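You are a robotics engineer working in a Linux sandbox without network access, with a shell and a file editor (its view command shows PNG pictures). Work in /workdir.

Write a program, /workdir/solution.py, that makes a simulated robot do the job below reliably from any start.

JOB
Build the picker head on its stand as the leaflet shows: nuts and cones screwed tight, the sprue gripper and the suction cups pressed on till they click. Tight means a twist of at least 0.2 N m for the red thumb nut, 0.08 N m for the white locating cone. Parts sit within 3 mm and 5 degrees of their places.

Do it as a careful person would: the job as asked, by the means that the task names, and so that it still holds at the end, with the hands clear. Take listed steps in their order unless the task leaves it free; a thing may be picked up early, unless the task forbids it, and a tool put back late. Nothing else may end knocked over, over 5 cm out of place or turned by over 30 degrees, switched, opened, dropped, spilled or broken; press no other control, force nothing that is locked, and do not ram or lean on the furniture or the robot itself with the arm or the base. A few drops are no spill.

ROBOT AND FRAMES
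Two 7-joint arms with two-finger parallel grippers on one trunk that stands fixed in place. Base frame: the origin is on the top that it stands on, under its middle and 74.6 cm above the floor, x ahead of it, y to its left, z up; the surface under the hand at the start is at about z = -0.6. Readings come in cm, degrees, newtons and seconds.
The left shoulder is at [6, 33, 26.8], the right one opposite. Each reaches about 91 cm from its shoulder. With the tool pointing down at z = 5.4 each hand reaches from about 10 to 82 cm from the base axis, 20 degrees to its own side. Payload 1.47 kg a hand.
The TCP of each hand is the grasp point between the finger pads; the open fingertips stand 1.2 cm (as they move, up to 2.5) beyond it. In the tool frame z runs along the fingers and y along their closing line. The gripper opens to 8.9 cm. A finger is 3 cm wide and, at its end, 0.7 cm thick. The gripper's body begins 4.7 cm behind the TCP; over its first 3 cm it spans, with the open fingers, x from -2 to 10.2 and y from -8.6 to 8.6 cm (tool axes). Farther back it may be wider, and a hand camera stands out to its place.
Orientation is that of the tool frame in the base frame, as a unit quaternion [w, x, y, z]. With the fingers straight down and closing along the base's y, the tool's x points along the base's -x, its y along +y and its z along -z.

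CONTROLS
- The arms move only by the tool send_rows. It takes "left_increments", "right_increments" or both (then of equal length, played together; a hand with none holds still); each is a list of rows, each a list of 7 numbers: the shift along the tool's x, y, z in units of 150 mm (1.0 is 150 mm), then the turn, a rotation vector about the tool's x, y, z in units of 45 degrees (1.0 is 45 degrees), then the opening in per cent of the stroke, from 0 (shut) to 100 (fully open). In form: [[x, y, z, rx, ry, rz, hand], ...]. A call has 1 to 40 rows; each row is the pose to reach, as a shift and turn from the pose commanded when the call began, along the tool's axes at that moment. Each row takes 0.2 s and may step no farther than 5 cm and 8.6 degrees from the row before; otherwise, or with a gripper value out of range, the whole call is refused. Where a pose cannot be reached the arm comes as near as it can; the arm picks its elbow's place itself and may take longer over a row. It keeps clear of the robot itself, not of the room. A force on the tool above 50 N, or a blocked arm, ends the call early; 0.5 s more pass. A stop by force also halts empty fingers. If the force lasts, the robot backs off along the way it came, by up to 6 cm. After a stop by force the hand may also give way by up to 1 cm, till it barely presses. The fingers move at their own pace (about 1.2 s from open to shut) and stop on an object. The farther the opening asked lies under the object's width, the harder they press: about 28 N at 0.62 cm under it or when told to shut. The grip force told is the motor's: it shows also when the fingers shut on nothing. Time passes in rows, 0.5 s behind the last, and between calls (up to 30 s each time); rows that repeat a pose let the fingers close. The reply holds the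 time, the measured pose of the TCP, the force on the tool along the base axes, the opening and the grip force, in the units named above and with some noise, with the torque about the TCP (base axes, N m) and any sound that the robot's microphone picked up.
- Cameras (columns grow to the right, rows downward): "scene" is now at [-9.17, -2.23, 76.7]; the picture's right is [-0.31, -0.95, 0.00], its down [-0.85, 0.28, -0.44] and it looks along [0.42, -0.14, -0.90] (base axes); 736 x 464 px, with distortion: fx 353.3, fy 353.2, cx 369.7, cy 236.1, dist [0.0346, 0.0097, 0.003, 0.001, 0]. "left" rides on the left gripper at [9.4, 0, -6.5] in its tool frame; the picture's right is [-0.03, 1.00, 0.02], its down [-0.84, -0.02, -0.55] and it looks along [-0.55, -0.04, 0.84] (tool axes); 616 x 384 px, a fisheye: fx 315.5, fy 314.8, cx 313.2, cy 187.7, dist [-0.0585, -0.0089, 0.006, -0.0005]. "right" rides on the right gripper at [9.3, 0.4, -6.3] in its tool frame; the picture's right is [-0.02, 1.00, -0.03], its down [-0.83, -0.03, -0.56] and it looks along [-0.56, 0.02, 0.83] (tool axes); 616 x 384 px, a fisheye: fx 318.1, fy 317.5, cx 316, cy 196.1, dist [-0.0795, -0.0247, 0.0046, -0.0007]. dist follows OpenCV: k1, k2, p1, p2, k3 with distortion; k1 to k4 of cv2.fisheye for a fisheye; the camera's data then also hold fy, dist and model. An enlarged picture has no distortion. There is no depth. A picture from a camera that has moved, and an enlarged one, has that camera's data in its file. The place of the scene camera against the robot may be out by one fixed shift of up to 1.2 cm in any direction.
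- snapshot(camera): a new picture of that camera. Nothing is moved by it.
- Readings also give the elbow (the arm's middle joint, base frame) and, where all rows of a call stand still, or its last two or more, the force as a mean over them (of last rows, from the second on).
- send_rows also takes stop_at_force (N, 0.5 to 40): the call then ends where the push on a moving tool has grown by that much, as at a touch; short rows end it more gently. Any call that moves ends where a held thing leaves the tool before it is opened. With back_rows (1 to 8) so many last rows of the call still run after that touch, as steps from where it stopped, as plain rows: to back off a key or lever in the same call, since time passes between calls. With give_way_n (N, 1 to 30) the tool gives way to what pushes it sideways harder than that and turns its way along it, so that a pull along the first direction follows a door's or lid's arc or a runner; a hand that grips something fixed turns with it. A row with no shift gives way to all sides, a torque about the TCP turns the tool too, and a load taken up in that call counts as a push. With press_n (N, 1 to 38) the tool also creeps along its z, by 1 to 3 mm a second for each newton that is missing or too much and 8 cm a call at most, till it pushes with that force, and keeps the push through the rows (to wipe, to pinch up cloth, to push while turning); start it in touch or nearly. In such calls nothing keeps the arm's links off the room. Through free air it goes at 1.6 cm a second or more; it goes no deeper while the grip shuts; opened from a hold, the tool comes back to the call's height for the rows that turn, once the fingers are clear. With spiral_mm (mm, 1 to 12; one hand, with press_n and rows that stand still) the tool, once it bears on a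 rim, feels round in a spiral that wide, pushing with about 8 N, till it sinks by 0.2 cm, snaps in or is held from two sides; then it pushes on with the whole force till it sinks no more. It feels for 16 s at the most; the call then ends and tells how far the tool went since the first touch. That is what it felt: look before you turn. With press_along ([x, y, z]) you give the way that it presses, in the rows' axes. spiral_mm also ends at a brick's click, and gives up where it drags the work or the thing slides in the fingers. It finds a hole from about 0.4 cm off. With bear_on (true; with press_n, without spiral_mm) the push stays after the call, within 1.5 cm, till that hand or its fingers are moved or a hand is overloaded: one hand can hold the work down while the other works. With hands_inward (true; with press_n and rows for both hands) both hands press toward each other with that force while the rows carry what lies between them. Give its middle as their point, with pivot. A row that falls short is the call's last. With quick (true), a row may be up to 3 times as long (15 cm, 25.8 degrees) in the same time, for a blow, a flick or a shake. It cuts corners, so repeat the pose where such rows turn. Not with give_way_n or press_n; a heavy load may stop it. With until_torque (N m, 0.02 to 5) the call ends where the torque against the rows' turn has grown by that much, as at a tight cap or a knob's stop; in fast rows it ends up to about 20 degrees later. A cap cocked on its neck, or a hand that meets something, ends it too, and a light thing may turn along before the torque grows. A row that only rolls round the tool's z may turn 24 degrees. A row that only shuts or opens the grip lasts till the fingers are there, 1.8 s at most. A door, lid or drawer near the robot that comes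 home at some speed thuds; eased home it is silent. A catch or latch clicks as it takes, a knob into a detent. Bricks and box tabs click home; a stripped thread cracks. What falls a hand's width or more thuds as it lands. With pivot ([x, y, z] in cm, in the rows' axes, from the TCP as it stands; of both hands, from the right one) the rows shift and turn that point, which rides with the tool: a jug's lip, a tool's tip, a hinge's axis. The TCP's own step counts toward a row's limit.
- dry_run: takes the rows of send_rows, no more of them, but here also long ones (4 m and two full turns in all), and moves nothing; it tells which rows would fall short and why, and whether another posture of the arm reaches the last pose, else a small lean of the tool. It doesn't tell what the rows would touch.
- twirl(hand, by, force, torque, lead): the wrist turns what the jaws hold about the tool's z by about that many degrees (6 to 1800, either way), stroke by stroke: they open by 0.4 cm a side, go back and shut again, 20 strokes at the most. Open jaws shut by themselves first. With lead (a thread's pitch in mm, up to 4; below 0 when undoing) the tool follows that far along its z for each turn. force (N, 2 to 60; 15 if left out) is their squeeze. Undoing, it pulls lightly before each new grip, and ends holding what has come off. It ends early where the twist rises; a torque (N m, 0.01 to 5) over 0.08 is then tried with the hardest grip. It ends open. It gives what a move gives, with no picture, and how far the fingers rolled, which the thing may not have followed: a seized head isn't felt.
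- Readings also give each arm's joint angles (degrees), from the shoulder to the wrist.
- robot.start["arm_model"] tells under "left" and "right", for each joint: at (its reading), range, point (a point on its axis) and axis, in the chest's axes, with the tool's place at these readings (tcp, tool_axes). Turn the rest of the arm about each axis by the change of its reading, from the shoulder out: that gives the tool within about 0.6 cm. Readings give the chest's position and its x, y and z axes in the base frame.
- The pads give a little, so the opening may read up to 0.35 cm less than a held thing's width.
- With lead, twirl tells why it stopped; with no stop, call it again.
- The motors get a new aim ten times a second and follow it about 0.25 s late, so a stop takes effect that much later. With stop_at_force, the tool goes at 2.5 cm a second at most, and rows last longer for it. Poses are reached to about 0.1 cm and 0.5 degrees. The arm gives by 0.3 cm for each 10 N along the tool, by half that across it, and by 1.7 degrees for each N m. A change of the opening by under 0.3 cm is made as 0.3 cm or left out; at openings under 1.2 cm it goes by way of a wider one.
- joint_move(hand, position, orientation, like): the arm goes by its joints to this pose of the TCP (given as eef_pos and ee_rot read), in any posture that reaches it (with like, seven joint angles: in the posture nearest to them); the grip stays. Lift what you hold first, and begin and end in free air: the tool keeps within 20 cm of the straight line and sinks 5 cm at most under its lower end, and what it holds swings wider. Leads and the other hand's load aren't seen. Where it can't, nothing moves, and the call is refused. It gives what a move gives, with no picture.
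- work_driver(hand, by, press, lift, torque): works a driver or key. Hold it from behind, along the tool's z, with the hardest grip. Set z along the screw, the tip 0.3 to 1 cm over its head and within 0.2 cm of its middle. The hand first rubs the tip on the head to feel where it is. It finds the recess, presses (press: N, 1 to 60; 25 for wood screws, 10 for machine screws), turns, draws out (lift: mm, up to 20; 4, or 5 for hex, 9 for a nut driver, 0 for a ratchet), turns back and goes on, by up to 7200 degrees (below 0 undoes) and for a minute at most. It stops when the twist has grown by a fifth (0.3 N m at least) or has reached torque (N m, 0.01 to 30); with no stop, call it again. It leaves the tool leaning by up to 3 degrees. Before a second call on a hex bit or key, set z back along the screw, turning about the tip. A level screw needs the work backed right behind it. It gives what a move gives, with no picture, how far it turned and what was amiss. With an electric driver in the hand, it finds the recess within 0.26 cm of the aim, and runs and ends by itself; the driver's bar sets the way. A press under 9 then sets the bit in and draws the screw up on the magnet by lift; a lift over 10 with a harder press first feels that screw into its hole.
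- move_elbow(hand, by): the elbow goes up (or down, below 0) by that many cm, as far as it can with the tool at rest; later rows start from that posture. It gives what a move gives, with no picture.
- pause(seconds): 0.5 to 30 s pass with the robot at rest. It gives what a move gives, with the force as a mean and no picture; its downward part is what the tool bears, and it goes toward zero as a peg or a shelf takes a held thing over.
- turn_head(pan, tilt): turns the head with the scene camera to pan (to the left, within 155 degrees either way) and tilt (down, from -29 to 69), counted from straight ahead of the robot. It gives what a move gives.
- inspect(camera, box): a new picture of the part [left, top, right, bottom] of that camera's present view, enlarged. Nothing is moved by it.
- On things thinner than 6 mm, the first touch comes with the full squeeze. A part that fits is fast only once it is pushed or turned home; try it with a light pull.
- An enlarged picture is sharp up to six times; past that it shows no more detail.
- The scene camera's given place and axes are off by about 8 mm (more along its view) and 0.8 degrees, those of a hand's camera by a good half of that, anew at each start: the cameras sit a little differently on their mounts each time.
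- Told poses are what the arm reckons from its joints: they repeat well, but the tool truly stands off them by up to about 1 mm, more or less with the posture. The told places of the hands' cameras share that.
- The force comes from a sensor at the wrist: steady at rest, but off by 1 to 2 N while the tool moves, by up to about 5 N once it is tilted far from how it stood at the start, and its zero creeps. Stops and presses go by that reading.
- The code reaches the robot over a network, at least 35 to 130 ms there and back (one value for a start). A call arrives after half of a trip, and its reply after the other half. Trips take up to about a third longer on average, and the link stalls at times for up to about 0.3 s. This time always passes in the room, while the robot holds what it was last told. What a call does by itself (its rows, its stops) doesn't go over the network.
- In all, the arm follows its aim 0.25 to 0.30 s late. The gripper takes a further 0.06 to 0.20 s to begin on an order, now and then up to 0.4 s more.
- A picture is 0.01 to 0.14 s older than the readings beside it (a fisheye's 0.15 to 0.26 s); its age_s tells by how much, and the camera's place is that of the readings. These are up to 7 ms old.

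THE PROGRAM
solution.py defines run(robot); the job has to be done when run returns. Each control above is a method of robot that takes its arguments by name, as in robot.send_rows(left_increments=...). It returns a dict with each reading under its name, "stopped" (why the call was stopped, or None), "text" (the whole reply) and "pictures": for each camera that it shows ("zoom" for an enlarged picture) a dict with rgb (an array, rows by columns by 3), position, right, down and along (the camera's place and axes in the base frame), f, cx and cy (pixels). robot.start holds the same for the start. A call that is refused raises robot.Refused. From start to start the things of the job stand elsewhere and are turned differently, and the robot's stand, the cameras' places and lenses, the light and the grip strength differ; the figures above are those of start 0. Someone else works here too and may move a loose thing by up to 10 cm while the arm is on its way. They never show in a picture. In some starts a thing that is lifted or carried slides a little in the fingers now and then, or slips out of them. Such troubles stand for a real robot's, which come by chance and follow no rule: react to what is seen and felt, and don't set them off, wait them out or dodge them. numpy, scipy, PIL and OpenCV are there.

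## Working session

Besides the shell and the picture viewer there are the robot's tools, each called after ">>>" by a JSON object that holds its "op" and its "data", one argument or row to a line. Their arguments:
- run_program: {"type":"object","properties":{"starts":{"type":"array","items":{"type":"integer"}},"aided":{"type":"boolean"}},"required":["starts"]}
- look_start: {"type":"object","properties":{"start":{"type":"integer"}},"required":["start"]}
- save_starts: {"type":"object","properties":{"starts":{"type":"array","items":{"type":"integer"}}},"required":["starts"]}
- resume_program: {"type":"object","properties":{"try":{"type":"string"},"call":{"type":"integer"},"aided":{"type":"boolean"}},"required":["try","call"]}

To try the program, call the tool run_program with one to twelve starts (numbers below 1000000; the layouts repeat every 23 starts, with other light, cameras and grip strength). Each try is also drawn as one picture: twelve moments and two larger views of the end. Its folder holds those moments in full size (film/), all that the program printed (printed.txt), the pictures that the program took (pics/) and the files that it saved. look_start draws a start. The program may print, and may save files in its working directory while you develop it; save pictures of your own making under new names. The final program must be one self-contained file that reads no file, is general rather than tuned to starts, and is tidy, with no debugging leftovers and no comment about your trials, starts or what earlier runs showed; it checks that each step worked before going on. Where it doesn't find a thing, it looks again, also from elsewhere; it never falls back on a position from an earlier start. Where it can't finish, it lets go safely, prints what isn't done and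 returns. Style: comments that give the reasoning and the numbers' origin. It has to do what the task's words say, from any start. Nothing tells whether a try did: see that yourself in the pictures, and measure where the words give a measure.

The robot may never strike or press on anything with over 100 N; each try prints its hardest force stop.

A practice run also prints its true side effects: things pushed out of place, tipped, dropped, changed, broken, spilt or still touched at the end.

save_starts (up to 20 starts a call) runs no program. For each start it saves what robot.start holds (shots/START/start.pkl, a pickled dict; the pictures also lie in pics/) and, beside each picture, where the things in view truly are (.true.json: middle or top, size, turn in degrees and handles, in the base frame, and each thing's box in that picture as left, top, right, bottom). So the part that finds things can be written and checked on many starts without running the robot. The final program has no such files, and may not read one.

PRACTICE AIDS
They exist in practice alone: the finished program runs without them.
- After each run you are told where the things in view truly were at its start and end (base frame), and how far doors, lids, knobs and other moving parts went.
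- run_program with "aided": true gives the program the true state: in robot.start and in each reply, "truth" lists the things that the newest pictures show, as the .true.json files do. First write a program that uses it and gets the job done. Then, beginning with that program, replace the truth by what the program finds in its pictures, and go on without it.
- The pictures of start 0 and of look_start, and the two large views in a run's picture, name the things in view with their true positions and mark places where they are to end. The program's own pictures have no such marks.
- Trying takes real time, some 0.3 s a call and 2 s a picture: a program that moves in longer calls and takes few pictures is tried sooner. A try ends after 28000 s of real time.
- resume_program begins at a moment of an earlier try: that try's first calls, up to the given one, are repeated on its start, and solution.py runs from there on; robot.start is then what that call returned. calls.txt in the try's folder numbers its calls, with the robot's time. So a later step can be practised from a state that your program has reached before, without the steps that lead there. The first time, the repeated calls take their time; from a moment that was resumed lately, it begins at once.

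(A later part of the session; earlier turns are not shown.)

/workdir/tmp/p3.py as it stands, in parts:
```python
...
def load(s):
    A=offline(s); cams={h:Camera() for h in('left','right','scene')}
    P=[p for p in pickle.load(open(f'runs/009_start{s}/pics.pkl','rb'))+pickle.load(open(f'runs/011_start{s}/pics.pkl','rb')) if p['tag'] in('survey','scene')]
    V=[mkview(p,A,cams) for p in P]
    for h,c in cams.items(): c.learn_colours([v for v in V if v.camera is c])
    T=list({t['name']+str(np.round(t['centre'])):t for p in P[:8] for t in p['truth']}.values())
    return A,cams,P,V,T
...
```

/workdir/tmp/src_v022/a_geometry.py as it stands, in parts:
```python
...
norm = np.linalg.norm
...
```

```bash
cd /workdir; cat dbg.py; cat mock.py
```

```text
import sys
def use(run):
    sys.argv[1:]=[run]; exec(open('/workdir/replay.py').read(),globals())
def st(run,name):
    import os
    p=f'/workdir/runs/{run}/{name}.gz'; return load_state(p if os.path.exists(p) else f'/workdir/runs/{run}/replay/{name}.gz')
def why(j,arm,q,opening=None,load=None):
    pl=j.planner; o=pl.other(arm); T=arm.forward(q)[0]; f,p=pl.hand(T,opening or arm.opening); g=arm.balls(q); G=dict(fing=f,palm=p,up=g[1],fore=g[2],wrist=g[3]); out=[]
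    if load: G['load']=balls(load.moved(T).skin(.6),0)
    for n,b in G.items():
        for ob,m in j.room.obstacles():
            v=j.room.gap(b,[(ob,m)])
            if v<1.5 and v<j.room.gap(b,[]): out.append(f"{n}-{'clutter' if isinstance(ob,Clutter) else fmt(ob)}:{v:.1f}")
        for w,v in dict(wall=j.room.gap(b,[]),floor=j.room.floor_gap(b),other=ball_gap(b,pl.whole_arm(o,o.joints))).items():
            if v<1.5: out.append(f'{n}-{w}:{v:.1f}')
        if n in('fing','palm','load'):
            for w,x in zip(('col','up','fore'),g):
                if ball_gap(b,x)<1.5: out.append(f'{n}-{w}:{ball_gap(b,x):.1f}')
    return out
def wide_views(j,run,upto=1e9,frm=0):
    """Fisheye views of a run, with the job's cameras."""
    out=[];n=-1;rd={};keep=j.link.readings
    for c,a,r in records('/workdir/runs/'+run):
        if isinstance(r,str): continue
        n+=1; rd={**rd,**r}
        if n>upto: break
        if c=='snapshot' and a['camera']!='scene' and n>=frm:
            j.link.readings=rd; v=j.view(decode(r)['pictures'][a['camera']],j.arms[a['camera']=='right'].camera); v.n=n; v.truth=r.get('truth'); out.append(v)
    j.link.readings=keep; return out
def readings(run,upto):
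    n=-1;rd={}
    for c,a,r in records('/workdir/runs/'+run):
        if isinstance(r,str): continue
        n+=1; rd={**rd,**r}
        if n>=upto: return rd
"""mock.py SEED...  kinematic mock of the whole job (seeds <100: known layouts). Logs in tmp/mock/SEED/."""
import os,sys,glob,copy
os.environ['OMP_NUM_THREADS']=os.environ['OPENBLAS_NUM_THREADS']='1'
exec(open('/workdir/dev.py').read())
NAMES={'rail':RAIL,'nut':NUT,'cone':CONE,'gripper':SPRUE,'stem':STEM,'cup':CUP}
LAY=pickle.load(open('/workdir/tmp/layouts.pkl','rb'))
def place(kind,k,level,xy,yaw,rest=0):
    p=list(resting_parts(kind,k,level))[rest].spun(yaw); return p.shifted([xy[0]-p.middle[0],xy[1]-p.middle[1],0])
def sep(a,b): return b.distance(a.skin(.4),3).min()
def layout(seed):
    rng=np.random.default_rng(seed); s=seed if seed<100 else list(LAY)[seed%8]; l=LAY[s]; b=l['bench']; lv=l['level']; k=l['stand'][2]
    M=Pose() if seed<100 else Pose().turned(turn(Z,rng.uniform(-5,5)),l['stand'][0]).shifted([rng.uniform(-1,2),rng.uniform(-2,2),0])
    if seed>=100: k=rng.uniform(.92,1.07)
    room=Room(fixed(Box(2*b[2][0],2*b[2][1],-1,0),pose=M@Pose(turn(Z,b[1]),b[0]))); room.level=lv
    room.stand=Body(STAND,M@Pose(turn(Z,b[1]+90),[*l['stand'][0][:2],lv+4.4*k]),k)
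    for t in l['T']:
        P=M@Pose(turn(Z,t['yaw']),[*t['centre'][:2],lv])
        if t['name']=='leaflet': room.leaflet=Body(LEAFLET_SHAPE,P,t['size'][0]/43.5)
        if t['name']=='stem rack': room.rack=Body(RACK_SHAPE,P,k)
        if seed<100 and (kind:=NAMES.get(t['name'].split()[-1])): room.loose.append(place(kind,k,lv,t['centre'],t['yaw']))
    if seed>=100:
        rel={kind:[] for kind in KINDS}
        for m in LAY.values():
            for t in m['T']:
                if (kind:=NAMES.get(t['name'].split()[-1])): rel[kind].append(Pose(turn(Z,m['bench'][1]),m['stand'][0]).local(np.array(t['centre'])))
        F=Pose(room.bench.pose.R,room.stand.pose.p)
        for kind in KINDS:
            pool=rel[kind] if kind is RAIL else rel[kind]*3+sum((rel[q] for q in KINDS[1:]),[])
            while room.lacking(kind):
                p=place(kind,k,lv,F(pool[rng.integers(len(pool))]+rng.normal(0,3.5,3)),rng.uniform(0,360))
                if fits_in(room,p): room.loose.append(p)
    return room
def fits_in(room,p):
    return inset(room.bench,p.skin(1)).min()>4 and all(sep(p,o)>(.2 if o.shape in(STAND,STAND_FOOT) and p.spins_freely else .9) for o in room.bodies()) and min(level_distance(p.middle,f.pose.p) for f in ARM_FEET+[MAST[0]])>10 and norm(p.middle)<75
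class Robot:
    class Refused(Exception): pass
    def __init__(s): s.start=pickle.load(open('/workdir/shots/0/start.pkl','rb')); s.worst=[]
    def out(s,arm=None,q=None,T=None,stopped=None,text=''):
        r=dict(stopped=stopped,text=text,pictures={})
        if arm:
            x,y,z,w=Rotation.from_matrix(T.R).as_quat(); n=arm.name
            r.update({n+'_eef_pos':T.p,n+'_ee_rot':[w,x,y,z],n+'_joint angles':q,n+'_gripper_width':arm.opening,n+'_grasp_force':20,n+'_contact_force':[0,0,0]})
        return r
    def arm(s,n): return JOB.arms[n.startswith('right')]
    def pause(s,**k): return s.out()
    def dry_run(s,**k): return s.out()
    def joint_move(s,hand,like,**k): a=s.arm(hand); q=np.array(like); return s.out(a,q,a.forward(q)[0])
    def twirl(s,hand,**k):
        a=s.arm(hand); q=a.joints; q[6]=RNG.uniform(-170,170); return s.out(a,q,Pose(a.forward(q)[0].R,a.pose.p),'rose to the torque') if min(JOB.planner.gaps(a,a.forward(q)[0],q,a.opening,[(m,.5) for m in MAST]))>-.5 else s.out(stopped='rose to the torque')
    def send_rows(s,**k):
        key=[n for n in k if n.endswith('_increments')][0]; a=s.arm(key); r=np.array(k[key][-1]); T=a.pose@Pose(turn(r[3:6],45),r[:3]*15); q=a.posture(T)
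        if q is None or abs(q-a.joints).max()>200:
            q=a.joints
            for _ in range(20):
                F,P,A=a.forward(q); J=np.vstack([np.cross(A,F.p-P).T*np.pi/180,A.T/5]); q=np.clip(q+J.T@np.linalg.solve(J@J.T+1e-4*np.eye(6),np.r_[T.p-F.p,turn_vector(T.R@F.R.T)/5]),*(a.limits+[-3,3]).T)
            T=a.forward(q)[0]
        return s.out(a,q,T,text='heard: snap' if a.opening==0 else '')
def prepare(self):
    self.room=ROOM; self.planner=Planner(self.room,self.arms)
    for arm in self.arms:
        P=next(P for P in(arm.perch(b*arm.inward,r,40,90) for b,r in((-10,25),(20,36),(30,36),(-40,30))) if min(self.planner.gaps(arm,P,arm.posture(P),8.9,ROOM.obstacles()))>1)
        self.link('joint_move',hand=arm.name,like=arm.posture(P).tolist())
def update_map(self,views=()): self.map_is_stale=False; STAT['maps']+=1
def locate(self,arm,part):
    if getattr(part,'seen',0): return part
    seen=part.spun(0 if part.spins_freely else RNG.normal(0,1.)).shifted([*RNG.normal(0,.07,2),0]); seen.seen=1; self.room.loose[self.room.loose.index(part)]=seen; return seen
_insert=Job.insert
def insert(self,arm,seat): _insert(self,arm,seat); seat.there=1
def inspect_seat(self,arm,seat): arm.set_opening(6); return (seat,0.) if getattr(seat,'there',0) else (None,None)
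_put=Job.put_down
def put_down(self,arm): STAT['puts']+=1; return _put(self,arm)
for f in(prepare,update_map,locate,insert,inspect_seat,put_down): setattr(Job,f.__name__,f)
Hands.look_along_bench=lambda s:ROOM.bench; Job.measure_load=lambda s,a:None; Job.seat_as_seen=lambda s,v,seat,o=():seat; Hands.view=lambda *a:None; Arm.picture=lambda *a:None
def setup(seed):
    global RNG,ROOM,STAT
    d=f'/workdir/tmp/mock/{seed}'; os.makedirs(d,exist_ok=True); os.chdir(d); RNG=np.random.default_rng(seed); STAT=dict(maps=0,puts=0)
    exec(compile(open('/workdir/harness.py').read(),'/workdir/harness.py','exec'),globals()); globals()['record']=lambda *a:None
def one(seed):
    global ROOM,MAXT
    os.system(f'rm -rf /workdir/tmp/mock/{seed}'); setup(seed); ROOM=layout(seed); exec(open('/workdir/main.py').read(),globals()); MAXT=8
    import io,contextlib,collections
    t=time.process_time(); buf=io.StringIO(); say('MAP',fmt(ROOM.loose),'stand',fmt(ROOM.stand))
    with contextlib.redirect_stdout(buf): run(Robot())
    C=collections.Counter(l.replace('Trying again: ','') for l in buf.getvalue().splitlines() if 'is built' not in l)
    print(seed,'built',len(ROOM.built),f'{time.process_time()-t:.0f}s',NCALL[0],STAT['puts'],STAT['maps'],dict(C) or '',flush=True)
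if __name__=='__main__':
    for seed in map(int,sys.argv[1:]):
        if len(sys.argv)==2: one(seed)
        elif not os.fork(): one(seed); os._exit(0)
        else: os.wait()
```

```bash
cd /workdir; python3 lg.py 022_start34 | head -50; cat runs/022_start34/printed.txt | tail -5; grep -n "MAP\|find_leaflet" runs/022_start34/log.txt | cut -c1-420 | head -16
```

```text
## 022_start34
90 TROUBLE FORCED DROP rail [0.00 -4.70 13.98]
96 ! approach TROUBLE the rail left the fingers
171 TROUBLE FORCED DROP cup stem [-10.20 -5.61 7.46]
177 ! pick TROUBLE the cup stem left the fingers
278 ! make_ready TROUBLE no part that is needed can be taken
337 TROUBLE FORCED DROP rail [0.04 -4.61 9.43]
343 ! insert TROUBLE the rail left the fingers
420 ! approach TROUBLE the left arm would come too near itself
514 ! locate TROUBLE the rail is not where it was
1092 ! pick TROUBLE the fingers met something on the way to the rail
1138 ! pick TROUBLE the rail needs another grip
1143 ! locate TROUBLE the rail is not where it was
1277 ! approach TROUBLE the right arm would come too near itself
1291 ! locate TROUBLE the rail is not where it was
1352 ! locate TROUBLE the cup stem is not where it was
1583 ! locate TROUBLE the sprue gripper is not where it was
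1632 ! locate TROUBLE the rail is not where it was
1666 . REFUSED joint_move right [23.739990944930433 5.813105260233563 23.92623784960667] the robot refused: it found no way there; nothing moved
1906 ! locate TROUBLE the rail is not where it was
1926 ! pick TROUBLE the rail needs another grip
1935 ! locate TROUBLE the rail is not where it was
2338 ! pick TROUBLE the fingers met something on the way to the rail
2488 ! pick TROUBLE the fingers met something on the way to the cup stem
2707 ! locate TROUBLE the cup stem is not where it was
fills [78] spirals 0 end 2711
Trying again: the rail's seat is out of reach.
Trying again: the fingers met something on the way to the rail.
Trying again: the fingers met something on the way to the cup stem.
Trying again: the cup stem is not where it was.
Giving up: no rail could be mounted. Not mounted: rail, rail, thumb nut, thumb nut, locating cone, locating cone, sprue gripper, cup stem, cup stem, cup stem, cup stem, suction cup, suction cup, suction cup, suction cup.
60:< find_leaflet  = body@[58.88 -29.27 -0.00]y99.9k0.920
62:< find_leaflet  = body@[58.88 -29.27 -0.00]y99.9k0.920
141:< find_leaflet  = body@[59.36 -28.67 -0.83]y99.2k0.920
143: MAP (rail@[14.01 9.70 0.15]/0 rail@[43.30 9.71 0.14]/0 gripper@[16.71 27.94 0.14]/90 cone@[23.67 -45.42 0.14]/90 cone@[22.68 7.60 0.14]/90 stem@[34.49 -34.53 1.46]/0 stem@[26.99 -8.30 1.46]/0 stem@[31.68 -31.02 1.46]/0 stem@[33.07 -27.69 1.46]/0 nut@[24.57 -32.38 -0.05]/0 nut@[30.02 -39.59 -0.05]/0 cup@[28.72 14.01 0.35]/0 cup@[12.89 -10.18 0.35]/0 cup@[43.78 -54.20 0.35]/0 cup@[32.83 -47.86 0.35]/0) rack body@[
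144: < find_leaflet  = body@[59.36 -28.67 -0.83]y99.2k0.920
246: MAP (rail@[13.81 9.62 0.15]/0 gripper@[16.60 27.63 0.15]/90 cone@[23.58 -45.27 0.15]/90 cone@[22.49 7.47 0.14]/90 stem@[31.45 -30.77 1.46]/0 stem@[34.31 -34.30 1.46]/0 stem@[26.95 -8.44 1.46]/0 stem@[32.79 -27.55 1.46]/0 nut@[24.35 -32.41 -0.05]/0 nut@[29.89 -39.52 -0.05]/0 cup@[12.84 -10.18 0.35]/0 cup@[32.72 -47.68 0.35]/0 cup@[43.71 -54.09 0.35]/0 cup@[28.56 13.82 0.35]/0) rack body@[42.18 -41.74 -0.83]y72.3k
247: < find_leaflet  = body@[59.07 -27.89 -0.83]y99.0k0.920
276: < find_leaflet  = body@[59.07 -27.89 -0.83]y99.0k0.920
368: MAP (rail@[14.09 9.66 0.14]/0 gripper@[16.75 27.94 0.14]/90 cone@[22.86 7.59 0.14]/90 cone@[23.51 -45.46 0.14]/90 stem@[27.02 -8.43 1.46]/0 stem@[32.83 -27.75 1.46]/0 stem@[34.39 -34.55 1.46]/0 stem@[31.45 -30.97 1.46]/0 nut@[30.05 -39.68 -0.05]/0 nut@[24.56 -32.55 -0.05]/0 cup@[28.75 14.03 0.35]/0 cup@[43.77 -54.35 0.35]/0 cup@[13.01 -10.28 0.35]/0 cup@[32.71 -47.88 0.35]/0) rack body@[42.31 -41.94 -0.83]y72.4k
369: < find_leaflet  = body@[59.29 -28.54 -0.83]y98.9k0.920
398: < find_leaflet  = body@[59.29 -28.54 -0.83]y98.9k0.920
424: MAP (gripper@[15.56 26.81 0.14]/90 cone@[22.60 8.01 0.14]/90 cone@[23.71 -45.11 0.14]/90 stem@[32.99 -27.69 1.46]/0 stem@[34.41 -34.35 1.46]/0 stem@[31.63 -30.91 1.46]/0 stem@[18.18 29.16 -0.01]/86 nut@[24.45 -32.32 -0.05]/0 nut@[30.00 -39.42 -0.05]/0 cup@[12.75 -10.24 0.35]/0 cup@[32.81 -47.57 0.35]/0 cup@[27.94 13.28 0.35]/180 cup@[43.56 -53.39 0.35]/0) rack None level -0.83 unsure (rail@[41.30 -41.40 0.14]/0 
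425: < find_leaflet  = body@[61.32 -32.34 -0.83]y98.8k1.062
540: < find_leaflet  = body@[61.32 -32.34 -0.83]y98.8k1.062
563: MAP (gripper@[17.76 27.02 0.14]/90 cone@[22.63 8.02 0.14]/90 cone@[23.72 -45.10 0.14]/90 stem@[32.99 -27.72 1.46]/0 stem@[34.40 -34.34 1.46]/0 stem@[31.63 -30.91 1.46]/0 stem@[26.89 -8.37 1.46]/0 nut@[24.46 -32.30 -0.05]/0 nut@[30.00 -39.40 -0.05]/0 cup@[12.77 -10.24 0.35]/0 cup@[27.54 12.79 0.35]/0 cup@[28.42 13.97 0.35]/180 cup@[43.55 -53.41 0.36]/0) rack None level -0.83 unsure (rail@[23.33 9.31 0.24]/90 rail
564: < find_leaflet  = body@[61.45 -31.97 -0.83]y99.0k1.080
```

View /workdir/runs/022_start34/film.png

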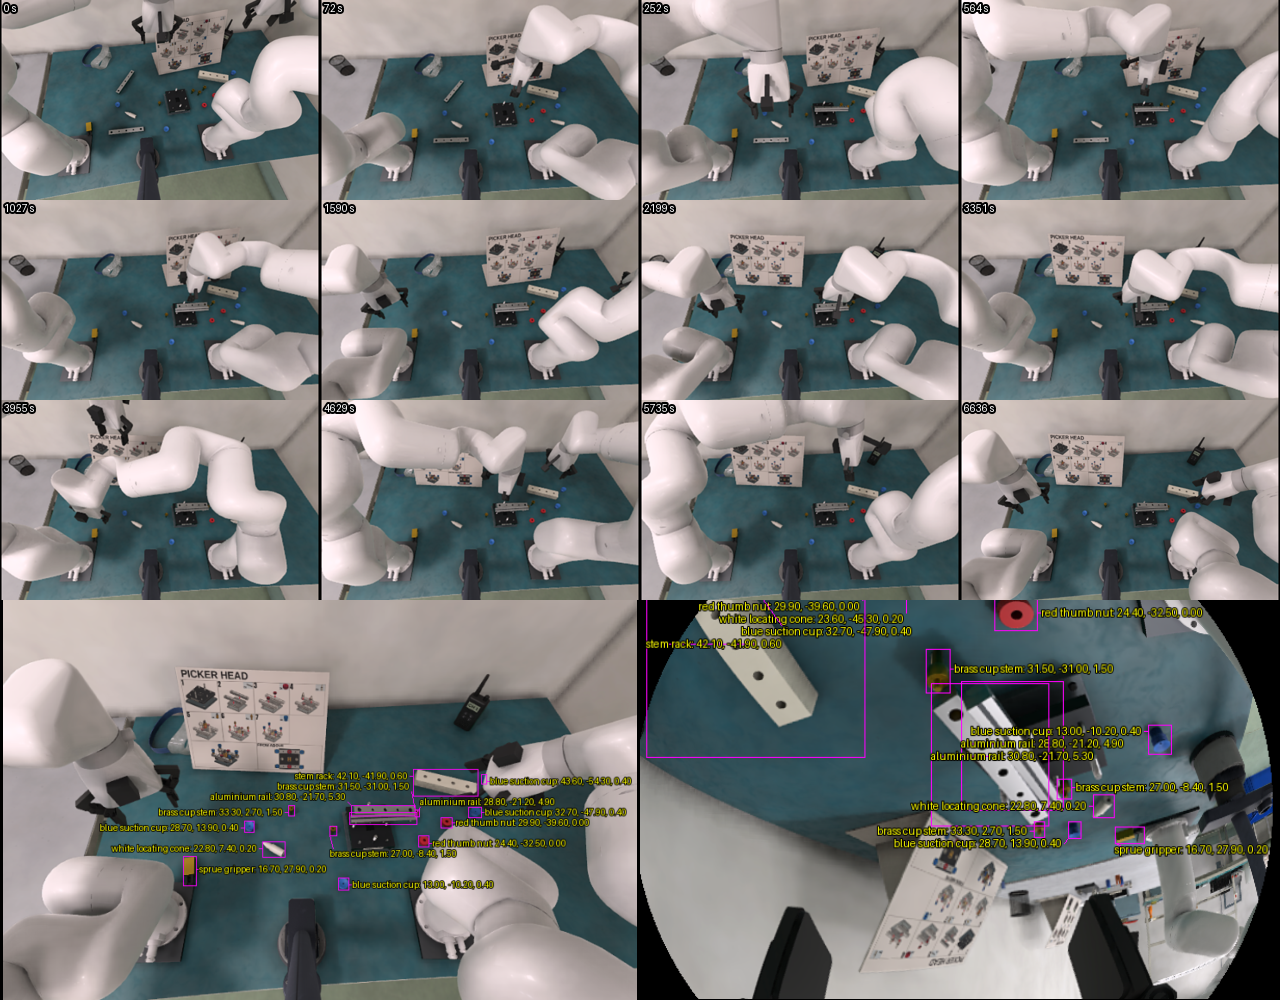

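```bash
cd /workdir; cat > tmp/v1.py <<'E'
import pickle,sys,glob,numpy as np
def records(run):
    f=open(run+'/rec.pkl','rb')
    while True:
        try: yield pickle.load(f)
        except EOFError: return
for run in sorted(sum((glob.glob('runs/'+a) for a in sys.argv[1:]),[])):
    n=-1; last={}; out=[]
    for c,a,r in records(run):
        if isinstance(r,str): continue
        n+=1
        if c in('snapshot','inspect','start'):
          for t in r.get('truth') or []:
            if t['name'].split()[-1] in('rail','nut','cone','gripper','stem','cup'): continue
            p=np.array(t.get('centre',t.get('top')))
            if t['name'] in last and np.linalg.norm(p-last[t['name']][1])>0.5: out.append((t['name'],last[t['name']][0],n,last[t['name']][1].tolist(),p.tolist()))
            last[t['name']]=(n,p)
    print(run,out[:8])
E
python3 tmp/v1.py '022*' '019*' '017*' '021*'
```

```text
runs/017_start0 []
runs/017_start1 []
runs/017_start3 []
runs/017_start5 []
runs/017_start6 []
runs/017_start7 []
runs/017_start8 []
runs/017_start9 []
runs/019_start10 []
runs/019_start11 []
runs/019_start2 []
runs/019_start26 []
runs/019_start30 []
runs/019_start4 []
runs/019_start48 []
runs/019_start52 []
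runs/021_start23 []
runs/021_start25 []
runs/021_start27 []
runs/021_start28 []
runs/021_start29 []
runs/021_start31 []
runs/021_start32 []
runs/021_start33 []
runs/022_start23 []
runs/022_start24 []
runs/022_start25 []
runs/022_start29 []
runs/022_start3 []
runs/022_start31 []
runs/022_start34 [('leaflet', 489, 847, [59.1, -28.8, 11.8], [57.0, 12.4, 11.8]), ('safety goggles', 809, 915, [62.5, 26.6, 3.2], [61.7, 39.2, 3.3])]
runs/022_start7 []
```

```bash
cd /workdir; grep -n "find_leaflet" runs/022_start34/log.txt | cut -c1-100; python3 lg.py 022_start34 489 850 all | grep -v "snapshot\|inspect \|route\|go_to_any" | awk '{ if ($0 ~ /joint_move/) { n++; if ($0 ~ /STOP|UNLIKE/) print } else print }' | cut -c1-200 | head -70
```

```text
60:< find_leaflet  = body@[58.88 -29.27 -0.00]y99.9k0.920
62:< find_leaflet  = body@[58.88 -29.27 -0.00]y99.9k0.920
141:< find_leaflet  = body@[59.36 -28.67 -0.83]y99.2k0.920
144: < find_leaflet  = body@[59.36 -28.67 -0.83]y99.2k0.920
247: < find_leaflet  = body@[59.07 -27.89 -0.83]y99.0k0.920
276: < find_leaflet  = body@[59.07 -27.89 -0.83]y99.0k0.920
369: < find_leaflet  = body@[59.29 -28.54 -0.83]y98.9k0.920
398: < find_leaflet  = body@[59.29 -28.54 -0.83]y98.9k0.920
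425: < find_leaflet  = body@[61.32 -32.34 -0.83]y98.8k1.062
540: < find_leaflet  = body@[61.32 -32.34 -0.83]y98.8k1.062
564: < find_leaflet  = body@[61.45 -31.97 -0.83]y99.0k1.080
679: < find_leaflet  = body@[61.45 -31.97 -0.83]y99.0k1.080
703: < find_leaflet  = body@[61.46 -32.02 -0.83]y98.9k1.080
818: < find_leaflet  = body@[61.46 -32.02 -0.83]y98.9k1.080
867: < find_leaflet  = body@[58.28 -21.71 -0.83]y102.5k0.920
887: < find_leaflet  = body@[58.28 -21.71 -0.83]y102.5k0.920
911: < find_leaflet  = body@[58.13 -21.49 -0.83]y102.3k0.920
1007: < find_leaflet  = body@[58.13 -21.49 -0.83]y102.3k0.920
1031: < find_leaflet  = body@[58.14 -21.44 -0.83]y102.2k0.920
1051: < find_leaflet  = body@[58.14 -21.44 -0.83]y102.2k0.920
1124: < find_leaflet  = body@[59.39 -27.39 -0.83]y100.4k0.920
1239: < find_leaflet  = body@[59.39 -27.39 -0.83]y100.4k0.920
1263: < find_leaflet  = body@[59.30 -27.62 -0.83]y99.3k0.920
1454: < find_leaflet  = body@[59.30 -27.62 -0.83]y99.3k0.920
1478: < find_leaflet  = body@[59.30 -27.67 -0.83]y99.1k0.920
1593: < find_leaflet  = body@[59.30 -27.67 -0.83]y99.1k0.920
1659: < find_leaflet  = body@[58.19 -21.58 -0.83]y102.5k0.920
1831: < find_leaflet  = body@[58.19 -21.58 -0.83]y102.5k0.920
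1855: < find_leaflet  = body@[58.23 -21.60 -0.83]y104.4k0.920
2046: < find_leaflet  = body@[58.23 -21.60 -0.83]y104.4k0.920
2070: < find_leaflet  = body@[58.24 -21.59 -0.83]y104.5k0.920
2242: < find_leaflet  = body@[58.24 -21.59 -0.83]y104.5k0.920
2288: < find_leaflet  = body@[25.78 -35.84 -0.83]y89.9k0.920
2308: < find_leaflet  = body@[25.78 -35.84 -0.83]y89.9k0.920
2332: < find_leaflet  = None
2523: < find_leaflet  = None
2547: < find_leaflet  = None
2871: < find_leaflet  = None
2898: < find_leaflet  = body@[25.75 -35.83 -0.83]y89.9k0.920
3059: < find_leaflet  = body@[25.75 -35.83 -0.83]y89.9k0.920
3083: < find_leaflet  = None
3378: < find_leaflet  = None
3402: < find_leaflet  = None
3624: < find_leaflet  = None
3651: < find_leaflet  = None
3865: < find_leaflet  = None
3889: < find_leaflet  = body@[28.73 -32.90 -0.83]y112.6k0.920
3991: < find_leaflet  = body@[28.73 -32.90 -0.83]y112.6k0.920
4015: < find_leaflet  = body@[28.78 -34.79 -0.83]y113.5k0.938
4226: < find_leaflet  = body@[28.78 -34.79 -0.83]y113.5k0.938
4253: < find_leaflet  = body@[57.30 12.89 -0.83]y87.7k0.920
4746: < find_leaflet  = body@[57.30 12.89 -0.83]y87.7k0.920
4770: < find_leaflet  = body@[57.18 12.65 -0.83]y88.3k0.920
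4888: < find_leaflet  = body@[57.18 12.65 -0.83]y88.3k0.920
5019: < find_leaflet  = body@[59.46 5.51 -0.83]y36.5k0.938
5068: < find_leaflet  = body@[59.46 5.51 -0.83]y36.5k0.938
5139: < find_leaflet  = body@[57.68 16.07 -0.83]y88.9k0.938
5263: < find_leaflet  = body@[57.68 16.07 -0.83]y88.9k0.938
5287: < find_leaflet  = body@[57.04 15.35 -0.83]y86.9k0.956
5427: < find_leaflet  = body@[57.04 15.35 -0.83]y86.9k0.956
5451: < find_leaflet  = body@[57.01 14.44 -0.83]y87.1k0.956
5511: < find_leaflet  = body@[57.01 14.44 -0.83]y87.1k0.956
5582: < find_leaflet  = body@[60.16 9.79 -0.83]y94.3k1.062
5658: < find_leaflet  = body@[60.16 9.79 -0.83]y94.3k1.062
5715: < find_leaflet  = body@[61.36 9.16 -0.83]y93.1k0.920
5904: < find_leaflet  = body@[61.36 9.16 -0.83]y93.1k0.920
5928: < find_leaflet  = body@[57.35 14.32 -0.83]y85.7k0.920
6082: < find_leaflet  = body@[57.35 14.32 -0.83]y85.7k0.920
6106: < find_leaflet  = body@[56.91 12.14 -0.83]y87.8k0.920
6255: < find_leaflet  = body@[56.91 12.14 -0.83]y87.8k0.920
6304: < find_leaflet  = None
6365: < find_leaflet  = None
6415: < find_leaflet  = body@[57.52 23.69 -0.83]y87.4k0.920
6788: < find_leaflet  = body@[57.52 23.69 -0.83]y87.4k0.920
6812: < find_leaflet  = body@[57.09 12.73 -0.83]y87.9k0.920
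6890: < find_leaflet  = body@[57.09 12.73 -0.83]y87.9k0.920
6917: < find_leaflet  = body@[57.69 12.75 -0.83]y86.8k0.973
6975: < find_leaflet  = body@[57.69 12.75 -0.83]y86.8k0.973
7022: < find_leaflet  = None
7098: < find_leaflet  = None
7361: < find_leaflet  = None
7385: < find_leaflet  = body@[57.12 17.14 -0.83]y87.5k0.920
7635: < find_leaflet  = body@[57.12 17.14 -0.83]y87.5k0.920
7659: < find_leaflet  = body@[57.12 17.14 -0.83]y87.5k0.920
7856: < find_leaflet  = body@[57.12 17.14 -0.83]y87.5k0.920
7883: < find_leaflet  = body@[57.07 12.56 -0.83]y88.2k0.920
7938: < find_leaflet  = body@[57.07 12.56 -0.83]y88.2k0.920
7993: < find_leaflet  = None
8158: < find_leaflet  = None
8182: < find_leaflet  = body@[57.71 9.93 -0.83]y91.7k0.938
8241: < find_leaflet  = body@[57.71 9.93 -0.83]y91.7k0.938
8310: < find_leaflet  = body@[57.23 16.25 -0.83]y88.0k0.920
8585: < find_leaflet  = body@[57.23 16.25 -0.83]y88.0k0.920
8609: < find_leaflet  = body@[57.18 15.59 -0.83]y87.5k0.920
8728: < find_leaflet  = body@[57.18 15.59 -0.83]y87.5k0.920
< survey  = 2views
MAP (rail@[35.73 -84.40 0.24]/90 rail@[24.20 -40.18 0.14]/0 cone@[22.59 7.45 0.14]/90 cone@[30.93 -40.58 0.14]/90 stem@[26.96 -8.45 1.46]/0 stem@[18.01 27.39 -0.01]/86 stem@[16.61 30.99 1.46]/0 cup@[1
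< find_leaflet  = body@[58.24 -21.59 -0.83]y104.5k0.920
> seek_near [27.44 -17.92 3.46] 13
 . 490 1130.9 cpu28 rows L 1 [16.34 71.66 39.95] F [-0.6 0.2 0.4] w 8.88 0.1
 . 491 1131.9 rows R 1 [32.12 -17.65 17.38] F [1.1 0.5 0.0] w 8.88 0.1
> seek_near [18.76 28.31 0.14] 9.77
 . 492 1132.8 rows R 1 [32.12 -17.65 17.39] F [1.0 0.3 0.0] w 8.88 0.1
 . 493 1133.8 rows L 1 [16.34 71.66 39.95] F [-0.6 0.2 0.3] w 8.88 0.1
> seek_near [16.85 29.14 0.14] 9.77
 . 494 1134.7 rows R 1 [32.12 -17.65 17.39] F [1.0 0.5 0.1] w 8.88 0.0
 . 495 1135.6 rows L 1 [16.34 71.66 39.95] F [-0.5 0.2 0.3] w 8.88 0.0
> seek_near [27.65 -8.71 2.58] 9.77
 . 496 1136.5 rows L 1 [16.34 71.66 39.95] F [-0.6 0.2 0.3] w 8.88 0.1
 . 497 1137.6 rows R 1 [32.12 -17.65 17.39] F [1.0 0.5 0.1] w 8.88 0.1
> seek_near [19.44 33.54 2.58] 9.77
 . 498 1138.5 rows R 1 [32.12 -17.65 17.39] F [1.0 0.5 0.1] w 8.88 0.2
 . 499 1139.4 rows L 1 [16.34 71.66 39.95] F [-0.7 0.1 0.4] w 8.88 0.1
> seek_near [16.59 29.61 1.46] 8.57
 . 500 1140.4 rows R 1 [32.12 -17.65 17.39] F [1.1 0.4 0.1] w 8.88 0.0
 . 501 1141.3 rows L 1 [16.34 71.66 39.95] F [-0.7 0.1 0.3] w 8.88 0.0
> seek_near [19.34 33.13 1.46] 8.57
 . 502 1142.2 rows R 1 [32.12 -17.65 17.39] F [1.1 0.3 0.1] w 8.88 0.1
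 . 503 1143.2 rows L 1 [16.34 71.66 39.95] F [-0.7 0.1 0.3] w 8.88 0.0
> seek_near [19.54 28.56 -0.01] 8.57
 . 504 1144.1 rows R 1 [32.12 -17.65 17.39] F [1.1 0.4 0.2] w 8.88 0.1
 . 505 1145.0 rows L 1 [16.34 71.66 39.95] F [-0.7 0.1 0.3] w 8.88 0.0
> seek_near [19.93 31.28 1.46] 8.57
 . 506 1146.0 rows R 1 [32.12 -17.65 17.39] F [1.1 0.5 0.2] w 8.88 0.0
 . 507 1146.9 rows L 1 [16.34 71.66 39.95] F [-0.7 0.0 0.2] w 8.88 0.0
< find_leaflet  = body@[58.24 -21.59 -0.83]y104.5k0.920
> clear_the_stand 
< direct rail@[32.11 -17.63 4.43]/0 (rail@[35.73 -84.40 0.24]/90 rail@[24.20 -40.18 0.14]/0) = None
> make_ready (rail@[35.73 -84.40 0.24]/90 rail@[24.20 -40.18 0.14]/0)
> move_aside rail@[35.73 -84.40 0.24]/90
 < moving rail@[35.73 -84.40 0.24]/90 = (R[35.23 -78.70 2.23]y-85p-15o3.4c2.0 G(-85,-15,-5.18))
 > pick rail@[35.73 -84.40 0.24]/90 R[35.23 -78.70 2.23]y-85p-15o3.4c2.0 G(-85,-15,-5.18)
 . 508 1175.5 cpu27 rows R 1 [32.11 -17.66 17.40] F [1.0 0.3 0.1] w 3.28 0.1
 > approach R[35.23 -78.70 2.23]y-85p-15o3.4c2.0
  . 512 dry_run R 3
 > locate R rail@[35.73 -84.40 0.24]/90
  ~ fit_resting rail@[31.41 -87.41 0.14]/0 moved [0.09 0.04 -0.00] [-0.00 0.00 0.78] share 0.11
  ~ fit_resting rail@[31.25 -88.80 0.24]/90 moved [-0.01 -0.05 0.00] [-0.00 0.00 1.13] share 0.12
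  ~ fit_resting rail@[36.72 -83.50 0.24]/90 moved [-0.00 -0.01 -0.00] [0.00 -0.00 -0.46] share 0.02
  ~ fit_resting rail@[32.40 -87.06 0.14]/0 moved [-0.01 -0.06 0.00] [0.00 0.00 1.32] share 0.22
 ! locate TROUBLE the rail is not where it was
> recover the rail is not where it was
> update_map 
> survey 
 . 515 1187.6 rows R 1 [35.26 -78.70 9.26] F [1.1 0.6 -0.3] w 8.88 0.0
 . 516 1188.4 rows L 1 [16.34 71.66 39.95] F [-0.7 0.1 0.6] w 8.88 0.0
< survey  = 2views
MAP (rail@[30.78 -39.77 0.24]/90 rail@[24.11 -40.24 0.14]/0 gripper@[19.10 28.25 0.14]/90 cone@[23.13 7.96 0.14]/90 cone@[33.89 -37.68 0.14]/90 stem@[15.69 27.68 -0.01]/86 stem@[15.03 30.41 1.46]/0 st
< find_leaflet  = body@[25.78 -35.84 -0.83]y89.9k0.920
> seek_near [27.44 -17.92 3.46] 13
 . 521 1210.8 cpu19 rows L 1 [16.34 71.66 39.95] F [-0.8 0.1 0.4] w 8.88 0.1
 . 522 1211.7 rows R 1 [35.27 -78.70 9.26] F [1.0 0.6 -0.3] w 8.88 0.0
< find_leaflet  = body@[25.78 -35.84 -0.83]y89.9k0.920
> survey 
 . 523 1213.4 rows R 1 [35.26 -78.70 9.26] F [1.1 0.6 -0.2] w 8.88 0.0
 . 524 1214.3 rows L 1 [16.34 71.66 39.95] F [-0.7 0.2 0.4] w 8.88 0.0
< survey  = 2views
MAP (gripper@[19.15 28.33 0.14]/90 cone@[23.16 8.02 0.14]/90 stem@[15.00 30.48 1.46]/0 stem@[17.46 26.95 -0.01]/86 stem@[27.62 -8.77 -0.01]/86 stem@[27.14 -3.71 1.46]/0 cup@[28.93 14.63 0.35]/0 cup@[1
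< find_leaflet  = None
> seek_near [27.44 -17.92 3.46] 13
 . 529 1242.3 cpu25 rows L 1 [16.34 71.66 39.95] F [-0.7 0.2 0.2] w 8.88 0.1
 . 530 1243.3 rows R 1 [35.26 -78.70 9.26] F [1.0 0.8 -0.3] w 8.88 0.0
> seek_near [57.01 -11.78 0.14] 14.70
 . 531 1244.3 rows R 1 [35.26 -78.70 9.26] F [1.2 0.7 -0.2] w 8.88 0.1
 . 532 1245.3 rows L 1 [16.34 71.66 39.95] F [-0.8 0.2 0.2] w 8.88 0.0
```

```bash
cd /workdir; python3 lg.py 022_start34 86 345 | grep -v "rows [LR] 1 \|find_leaflet" | cut -c1-210 | head -120
```

```text
. 87 158.2 rows L 2 [43.17 9.72 2.13] F [-0.6 -0.1 0.1] w 2.16 27.1
. 88 159.8 rows L 4 [43.13 9.73 4.25] F [-0.6 -0.1 -2.0] w 2.16 27.5
. 89 161.1 rows L 3 [43.06 9.78 9.14] F [-0.1 -0.1 -1.8] w 2.16 26.9
> insert L rail@[32.11 -17.63 4.43]/0
> approach L[32.11 -17.61 6.47]y93p0o3.1c4.4
 TROUBLE FORCED DROP rail [0.00 -4.70 13.98]
 . 92 165.4 rows L 4 [32.10 -17.61 17.42] F [-0.4 -0.1 0.0] w 3.33 0.0
 . 94 167.7 rows L 2 [32.10 -17.61 17.42] F [-0.3 -0.1 -0.1] w 1.12 0.0
 . 95 168.8 rows L 2 [32.09 -17.61 17.42] F [-0.3 -0.2 0.0] w 1.12 0.0
 . 96 169.8 rows L 2 [32.09 -17.61 17.42] F [-0.3 -0.2 0.0] w 1.12 0.0
! approach TROUBLE the rail left the fingers
> recover the rail left the fingers
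> approach R[32.11 -17.63 6.47]y93p0o3.1c4.9
> inspect_seat R rail@[32.11 -17.63 4.43]/0
~ seat_as_seen body@[27.36 -17.98 3.44]y93.5k0.975 moved [-0.08 -0.06 -0.02] [0.00 -0.00 0.04] share 0.73
~ inspect_seat rail@[32.05 -17.75 4.79]/0 moved [0.02 -0.02 -0.03] [0.04 0.01 -0.02] share 0.20
~ inspect_seat rail@[32.06 -18.00 5.19]/0 moved [-0.00 -0.01 -0.02] [-0.20 -0.09 -0.24] share 0.24
< inspect_seat  = (None None)
> update_map 
> survey 
< survey  = 8views
MAP (rail@[13.81 9.62 0.15]/0 gripper@[16.60 27.63 0.15]/90 cone@[23.58 -45.27 0.15]/90 cone@[22.49 7.47 0.14]/90 stem@[31.45 -30.77 1.46]/0 stem@[34.31 -34.30 1.46]/0 stem@[26.95 -8.44 1.46]/0 stem@[32.79 -27.
> seek_near [27.44 -17.92 3.46] 13
> clear_the_stand 
> make_ready (stem@[32.79 -27.55 1.46]/0)
 > move_aside stem@[32.79 -27.55 1.46]/0
  < direct stem@[32.55 -24.84 5.36]/0 (stem@[37.56 1.14 1.46]/0) False = (stem@[37.56 1.14 1.46]/0 L[37.56 1.14 4.28]y0p0o3.1c0.1 G(0,0,0.0))
 < moving stem@[32.79 -27.55 1.46]/0 = (R[33.61 -27.55 3.90]y-180p-15o2.3c2.8 G(180,-15,-0.36))
 > pick stem@[32.79 -27.55 1.46]/0 R[33.61 -27.55 3.90]y-180p-15o2.3c2.8 G(180,-15,-0.36)
  > approach R[33.61 -27.55 3.90]y-180p-15o2.3c2.8
  > locate R stem@[32.79 -27.55 1.46]/0
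  ~ fit_resting stem@[32.88 -27.76 1.46]/0 moved [-0.08 0.06 -0.00] [0.00 0.00 0.00] share 0.84
  ~ fit_resting stem@[31.34 -27.77 -0.01]/86 moved [-0.00 0.00 -0.00] [-0.00 -0.00 -0.77] share 0.31
  ~ fit_resting stem@[31.48 -27.79 -0.01]/86 moved [0.04 -0.02 0.00] [0.00 0.00 -1.54] share 0.27
  ~ fit_resting stem@[32.88 -27.76 1.46]/0 moved [-0.00 -0.02 -0.00] [0.00 0.00 0.00] share 0.84
  ~ fit_resting stem@[32.88 -27.76 1.46]/0 moved [-0.00 0.00 -0.00] [0.00 0.00 0.00] share 0.84
  < locate  = stem@[32.88 -27.76 1.46]/0
  . 167 332.7 rows R 14 {s4} [33.67 -27.76 3.91] F [0.4 -0.4 -0.1] w 2.27 0.0
  . 169 335.0 rows R 2 [33.67 -27.76 3.91] F [0.4 -0.3 0.0] w 1.63 21.5
  . 170 336.2 rows R 3 [33.76 -27.74 6.00] F [0.3 -0.3 -0.5] w 1.63 22.1
  . 171 337.6 rows R 3 [33.66 -27.76 10.92] F [0.4 -0.3 -0.5] w 1.63 21.9
  TROUBLE FORCED DROP cup stem [-10.20 -5.61 7.46]
  . 173 340.1 rows R 4 [33.67 -27.76 10.91] F [0.3 -0.2 -0.1] w 2.85 0.1
  . 175 342.6 rows R 2 [33.67 -27.76 10.91] F [0.3 -0.2 -0.3] w 0.67 0.1
  . 176 343.7 rows R 2 [33.67 -27.76 10.91] F [0.3 -0.2 -0.2] w 0.67 0.1
  . 177 344.8 rows R 2 [33.67 -27.76 10.91] F [0.4 -0.2 -0.1] w 0.67 0.0
 ! pick TROUBLE the cup stem left the fingers
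> recover the cup stem left the fingers
> update_map 
> survey 
< survey  = 8views
MAP (rail@[14.09 9.66 0.14]/0 gripper@[16.75 27.94 0.14]/90 cone@[22.86 7.59 0.14]/90 cone@[23.51 -45.46 0.14]/90 stem@[27.02 -8.43 1.46]/0 stem@[32.83 -27.75 1.46]/0 stem@[34.39 -34.55 1.46]/0 stem@[31.45 -30.
> seek_near [27.44 -17.92 3.46] 13
> clear_the_stand 
> recover the rails seat is out of reach
> update_map 
> survey 
< survey  = 2views
MAP (gripper@[15.56 26.81 0.14]/90 cone@[22.60 8.01 0.14]/90 cone@[23.71 -45.11 0.14]/90 stem@[32.99 -27.69 1.46]/0 stem@[34.41 -34.35 1.46]/0 stem@[31.63 -30.91 1.46]/0 stem@[18.18 29.16 -0.01]/86 nut@[24.45 -
> seek_near [27.44 -17.92 3.46] 13
> seek_near [41.30 -41.40 0.14] 14.70
> seek_near [22.75 8.61 0.24] 14.70
> seek_near [44.01 -43.97 0.14] 14.70
> seek_near [-5.79 -6.86 0.14] 14.70
> seek_near [29.39 -33.05 0.14] 14.70
> survey 
< survey  = 2views
MAP (gripper@[17.76 27.02 0.14]/90 cone@[22.63 8.02 0.14]/90 cone@[23.72 -45.10 0.14]/90 stem@[32.99 -27.72 1.46]/0 stem@[34.40 -34.34 1.46]/0 stem@[31.63 -30.91 1.46]/0 stem@[26.89 -8.37 1.46]/0 nut@[24.46 -32
> seek_near [27.44 -17.92 3.46] 13
> seek_near [23.33 9.31 0.24] 14.70
> seek_near [41.25 -41.60 0.14] 14.70
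> seek_near [14.15 6.60 0.14] 14.70
> seek_near [43.95 -43.98 0.14] 14.70
> seek_near [-5.39 -5.81 0.14] 14.70
> survey 
< survey  = 2views
MAP (gripper@[17.82 27.16 0.14]/90 cone@[22.37 7.69 0.14]/90 cone@[23.73 -45.06 0.14]/90 stem@[26.89 -8.36 1.46]/0 stem@[33.00 -27.75 1.46]/0 stem@[18.74 29.92 -0.01]/86 stem@[31.64 -30.92 1.46]/0 nut@[30.00 -3
> seek_near [27.44 -17.92 3.46] 13
> seek_near [14.03 6.58 0.14] 14.70
> seek_near [23.04 8.46 0.24] 14.70
> seek_near [41.31 -41.46 0.14] 14.70
> seek_near [43.93 -44.00 0.14] 14.70
> seek_near [-4.40 -5.68 0.24] 14.70
> clear_the_stand 
< direct rail@[32.11 -17.63 4.43]/0 () = None
> make_ready ()
! make_ready TROUBLE no part that is needed can be taken
> recover no part that is needed can be taken
> approach R[32.11 -17.63 6.47]y93p0o3.1c4.7
> inspect_seat R rail@[32.11 -17.63 4.43]/0
~ seat_as_seen body@[27.37 -17.96 3.44]y93.5k0.975 moved [-0.07 -0.04 -0.01] [0.00 -0.00 0.03] share 0.76
~ inspect_seat rail@[32.09 -17.70 4.53]/0 moved [0.01 0.01 0.11] [-0.01 0.00 0.07] share 0.19
~ inspect_seat rail@[32.10 -17.98 5.18]/0 moved [-0.00 -0.01 -0.03] [-0.03 -0.26 -1.08] share 0.26
< inspect_seat  = (None None)
> update_map 
> survey 
< survey  = 2views
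MAP (rail@[14.52 8.85 0.24]/90 rail@[24.12 -41.22 0.24]/90 gripper@[19.17 28.23 0.14]/90 cone@[22.63 7.49 0.15]/90 cone@[14.35 18.10 2.39]/0 stem@[33.00 -27.84 1.46]/0 stem@[34.92 -32.67 1.46]/0 stem@[35.83 -39
> seek_near [27.44 -17.92 3.46] 13
> survey 
< survey  = 2views
MAP (rail@[14.53 9.49 0.24]/90 rail@[24.11 -41.21 0.24]/90 cone@[22.61 7.48 0.15]/90 cone@[31.28 -37.17 0.14]/90 stem@[33.00 -27.84 1.46]/0 stem@[26.97 -8.42 1.46]/0 stem@[34.92 -32.60 1.46]/0 stem@[16.48 31.04
> seek_near [27.44 -17.92 3.46] 13
> seek_near [18.82 28.30 0.14] 9.77
> seek_near [16.11 28.83 0.14] 9.77
> seek_near [27.69 -9.13 2.58] 9.77
> seek_near [17.24 33.14 2.58] 9.77
> survey 
< survey  = 2views
MAP (rail@[14.43 10.38 0.14]/0 rail@[24.06 -41.20 0.24]/90 gripper@[17.02 27.92 0.14]/90 cone@[22.60 7.48 0.14]/90 cone@[31.26 -36.75 0.14]/90 stem@[33.00 -27.84 1.46]/0 stem@[26.97 -8.42 1.46]/0 stem@[34.87 -3
> seek_near [27.44 -17.92 3.46] 13
> clear_the_stand 
< direct rail@[32.11 -17.63 4.43]/0 (rail@[14.43 10.38 0.14]/0 rail@[24.06 -41.20 0.24]/90) = (rail@[14.43 10.38 0.14]/0 R[14.43 10.38 2.18]y-89p0o3.5c0.1 G(-89,0,0.0))
> pick rail@[14.43 10.38 0.14]/0 R[14.43 10.38 2.18]y-89p0o3.5c0.1 G(-89,0,0.0)
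> approach R[14.43 10.38 2.18]y-89p0o3.5c0.1
> locate R rail@[14.43 10.38 0.14]/0
 ~ fit_resting rail@[14.06 9.63 0.15]/0 moved [0.03 0.01 0.00] [-0.00 -0.00 -0.12] share 0.97
 ~ fit_resting rail@[14.06 9.65 0.24]/90 moved [-0.02 0.03 0.00] [0.00 0.00 0.68] share 0.36
 ~ fit_resting rail@[14.06 9.63 0.15]/0 moved [0.03 0.05 0.00] [-0.00 0.00 0.29] share 0.97
 ~ fit_resting rail@[14.06 9.63 0.15]/0 moved [0.00 0.00 0.00] [-0.00 -0.00 -0.00] share 0.97
```

```bash
cd /workdir; python3 lg.py 022_start7 | uniq -f1 -c | head -40;  python3 lg.py 022_start31 | uniq -f1 -c | head -30; python3 lg.py 022_start25 | uniq -f1 -c | head -30; python3 - <<'E'
import pickle
L=pickle.load(open('/workdir/tmp/layouts.pkl','rb'))
for s,l in L.items(): print(s,[(t['name'],t['centre'][:2],t['size']) for t in l['T'] if t['name'].split()[-1] not in('rail','nut','cone','gripper','stem','cup','leaflet','rack') and 'stand' not in t['name']])
E
```

```text
      1 ## 022_start7
      1 256 TROUBLE FORCED DROP thumb nut [-18.63 -6.33 5.57]
      1 262 ! pick TROUBLE the thumb nut left the fingers
      1 359 . 359 767.6 joint_move L [29.70 2.10 12.14] F [-0.4 -1.5 2.5] w 1.56 0.0 [48 -6 4 143 1 43 -69] UNLIKE [60 8 1 121 0 51 -15] STOP: stopped (left hand): the held thing left the tool
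      1 362 ! approach TROUBLE the thumb nut left the fingers
      1 473 TROUBLE FORCED DROP locating cone [24.09 -18.27 6.17]
      1 479 ! approach TROUBLE the locating cone left the fingers
      1 553 . 553 1252.9 rows L 3 [30.99 -3.88 11.21] F [0.4 0.6 0.5] w 0.96 0.0 STOP: the held thing left the tool
      1 556 ! pick TROUBLE the locating cone left the fingers
      1 688 ! make_ready TROUBLE no part that is needed can be taken
      1 737 ! approach TROUBLE there is no clear way for the right arm
      1 746 ! locate TROUBLE the locating cone is not where it was
     30 886 ! approach TROUBLE there is no clear way for the right arm
      1 fills [109, 163, 194, 245, 454, 688, 885] spirals 3 end 917
      1 ## 022_start31
      1 163 . REFUSED joint_move left [36.472540342486155 -3.879498891454113 10.225247317204548] the robot refused: it found no way there; nothing moved
      1 530 ! put_down TROUBLE the sprue gripper has swung in the fingers
     32 530 ! put_down TROUBLE there is no place for the sprue gripper
      1 fills [99, 207, 239, 283, 335, 422, 505] spirals 3 end 530
      1 ## 022_start25
      1 148 TROUBLE FORCED DROP suction cup [-14.60 5.60 8.57]
      1 149 . 149 298.5 rows R 1 [11.78 8.07 12.54] F [0.1 -0.5 -0.5] w 3.32 0.0 [heard: thud]
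      1 154 ! approach TROUBLE the suction cup left the fingers
      1 450 TROUBLE FORCED DROP locating cone [17.97 -9.10 7.33]
      1 456 ! pick TROUBLE the locating cone left the fingers
      1 625 TROUBLE FORCED DROP sprue gripper [5.54 16.03 11.76]
      1 626 . 626 1585.1 rows L 1 [18.42 29.74 15.77] F [-0.1 0.1 0.1] w 3.96 0.1 [heard: thud]
      1 631 ! approach TROUBLE the sprue gripper left the fingers
      2 664 ! make_ready TROUBLE no part that is needed can be taken
      1 729 . 729 1844.4 rows R 3 [16.69 26.24 8.84] F [-0.4 0.6 0.1] w 6.36 0.0 STOP: the held thing left the tool
      1 730 . 730 1845.0 rows R 2 [16.69 26.24 8.82] F [-0.4 0.9 0.1] w 6.36 0.1 STOP: the held thing left the tool
      1 732 ! pick TROUBLE the sprue gripper left the fingers
      2 808 ! make_ready TROUBLE no part that is needed can be taken
      1 1019 . REFUSED joint_move left [26.001605206621605 -1.6400932531625614 39.999998891032405] the robot refused: it found no way there; nothing moved
      1 1063 . REFUSED joint_move right [10.645262355842437 14.727620717649987 25.884997471274737] the robot refused: it found no way there; nothing moved
      1 1138 ! make_ready TROUBLE no part that is needed can be taken
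      1 1162 . REFUSED joint_move left [34.285582894359514 4.717035661803987 39.99999889103241] the robot refused: it found no way there; nothing moved
      1 1456 . REFUSED joint_move left [26.001605206621605 -1.6400932531625614 39.999998891032405] the robot refused: it found no way there; nothing moved
      1 1516 ! make_ready TROUBLE no part that is needed can be taken
      1 1646 ! pick TROUBLE the sprue gripper needs another grip
      1 1660 ! make_ready TROUBLE no part that is needed can be taken
      2 1694 ! approach TROUBLE the right arm would come too near itself
      1 1707 ! make_ready TROUBLE no part that is needed can be taken
      1 1715 . REFUSED joint_move right [10.03115224130909 22.55902114365034 15.14914926292437] the robot refused: it found no way there; nothing moved
      1 1716 . REFUSED joint_move right [9.970877537069722 22.679227562918435 18.689263135624675] the robot refused: it found no way there; nothing moved
     11 1719 . REFUSED joint_move right [9.960877357486943 22.669226828498132 18.669263101509777] the robot refused: it found no way there; nothing moved
      1 1738 . REFUSED joint_move right [9.960872835620515 22.6692275613144 18.659263673536717] the robot refused: it found no way there; nothing moved
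     26 1739 . REFUSED joint_move right [9.960877357486943 22.669226828498132 18.669263101509777] the robot refused: it found no way there; nothing moved
      1 1793 . REFUSED joint_move right [9.960872835620515 22.6692275613144 18.659263673536717] the robot refused: it found no way there; nothing moved
0 [('safety goggles', [59.8, 25.6], [15.6, 15.1, 7.2])]
2 [('two-way radio', [30.0, -42.2], [6.2, 3.7, 19.2])]
4 [('safety goggles', [54.6, 30.0], [16.8, 16.2, 7.8])]
5 [('safety goggles', [56.9, 33.8], [16.3, 15.7, 7.5])]
6 [('safety goggles', [53.8, 48.7], [17.1, 16.5, 7.9])]
9 []
10 [('safety goggles', [52.6, 35.1], [15.9, 15.4, 7.4])]
11 [('safety goggles', [62.5, 26.6], [17.3, 16.7, 8.0])]
```

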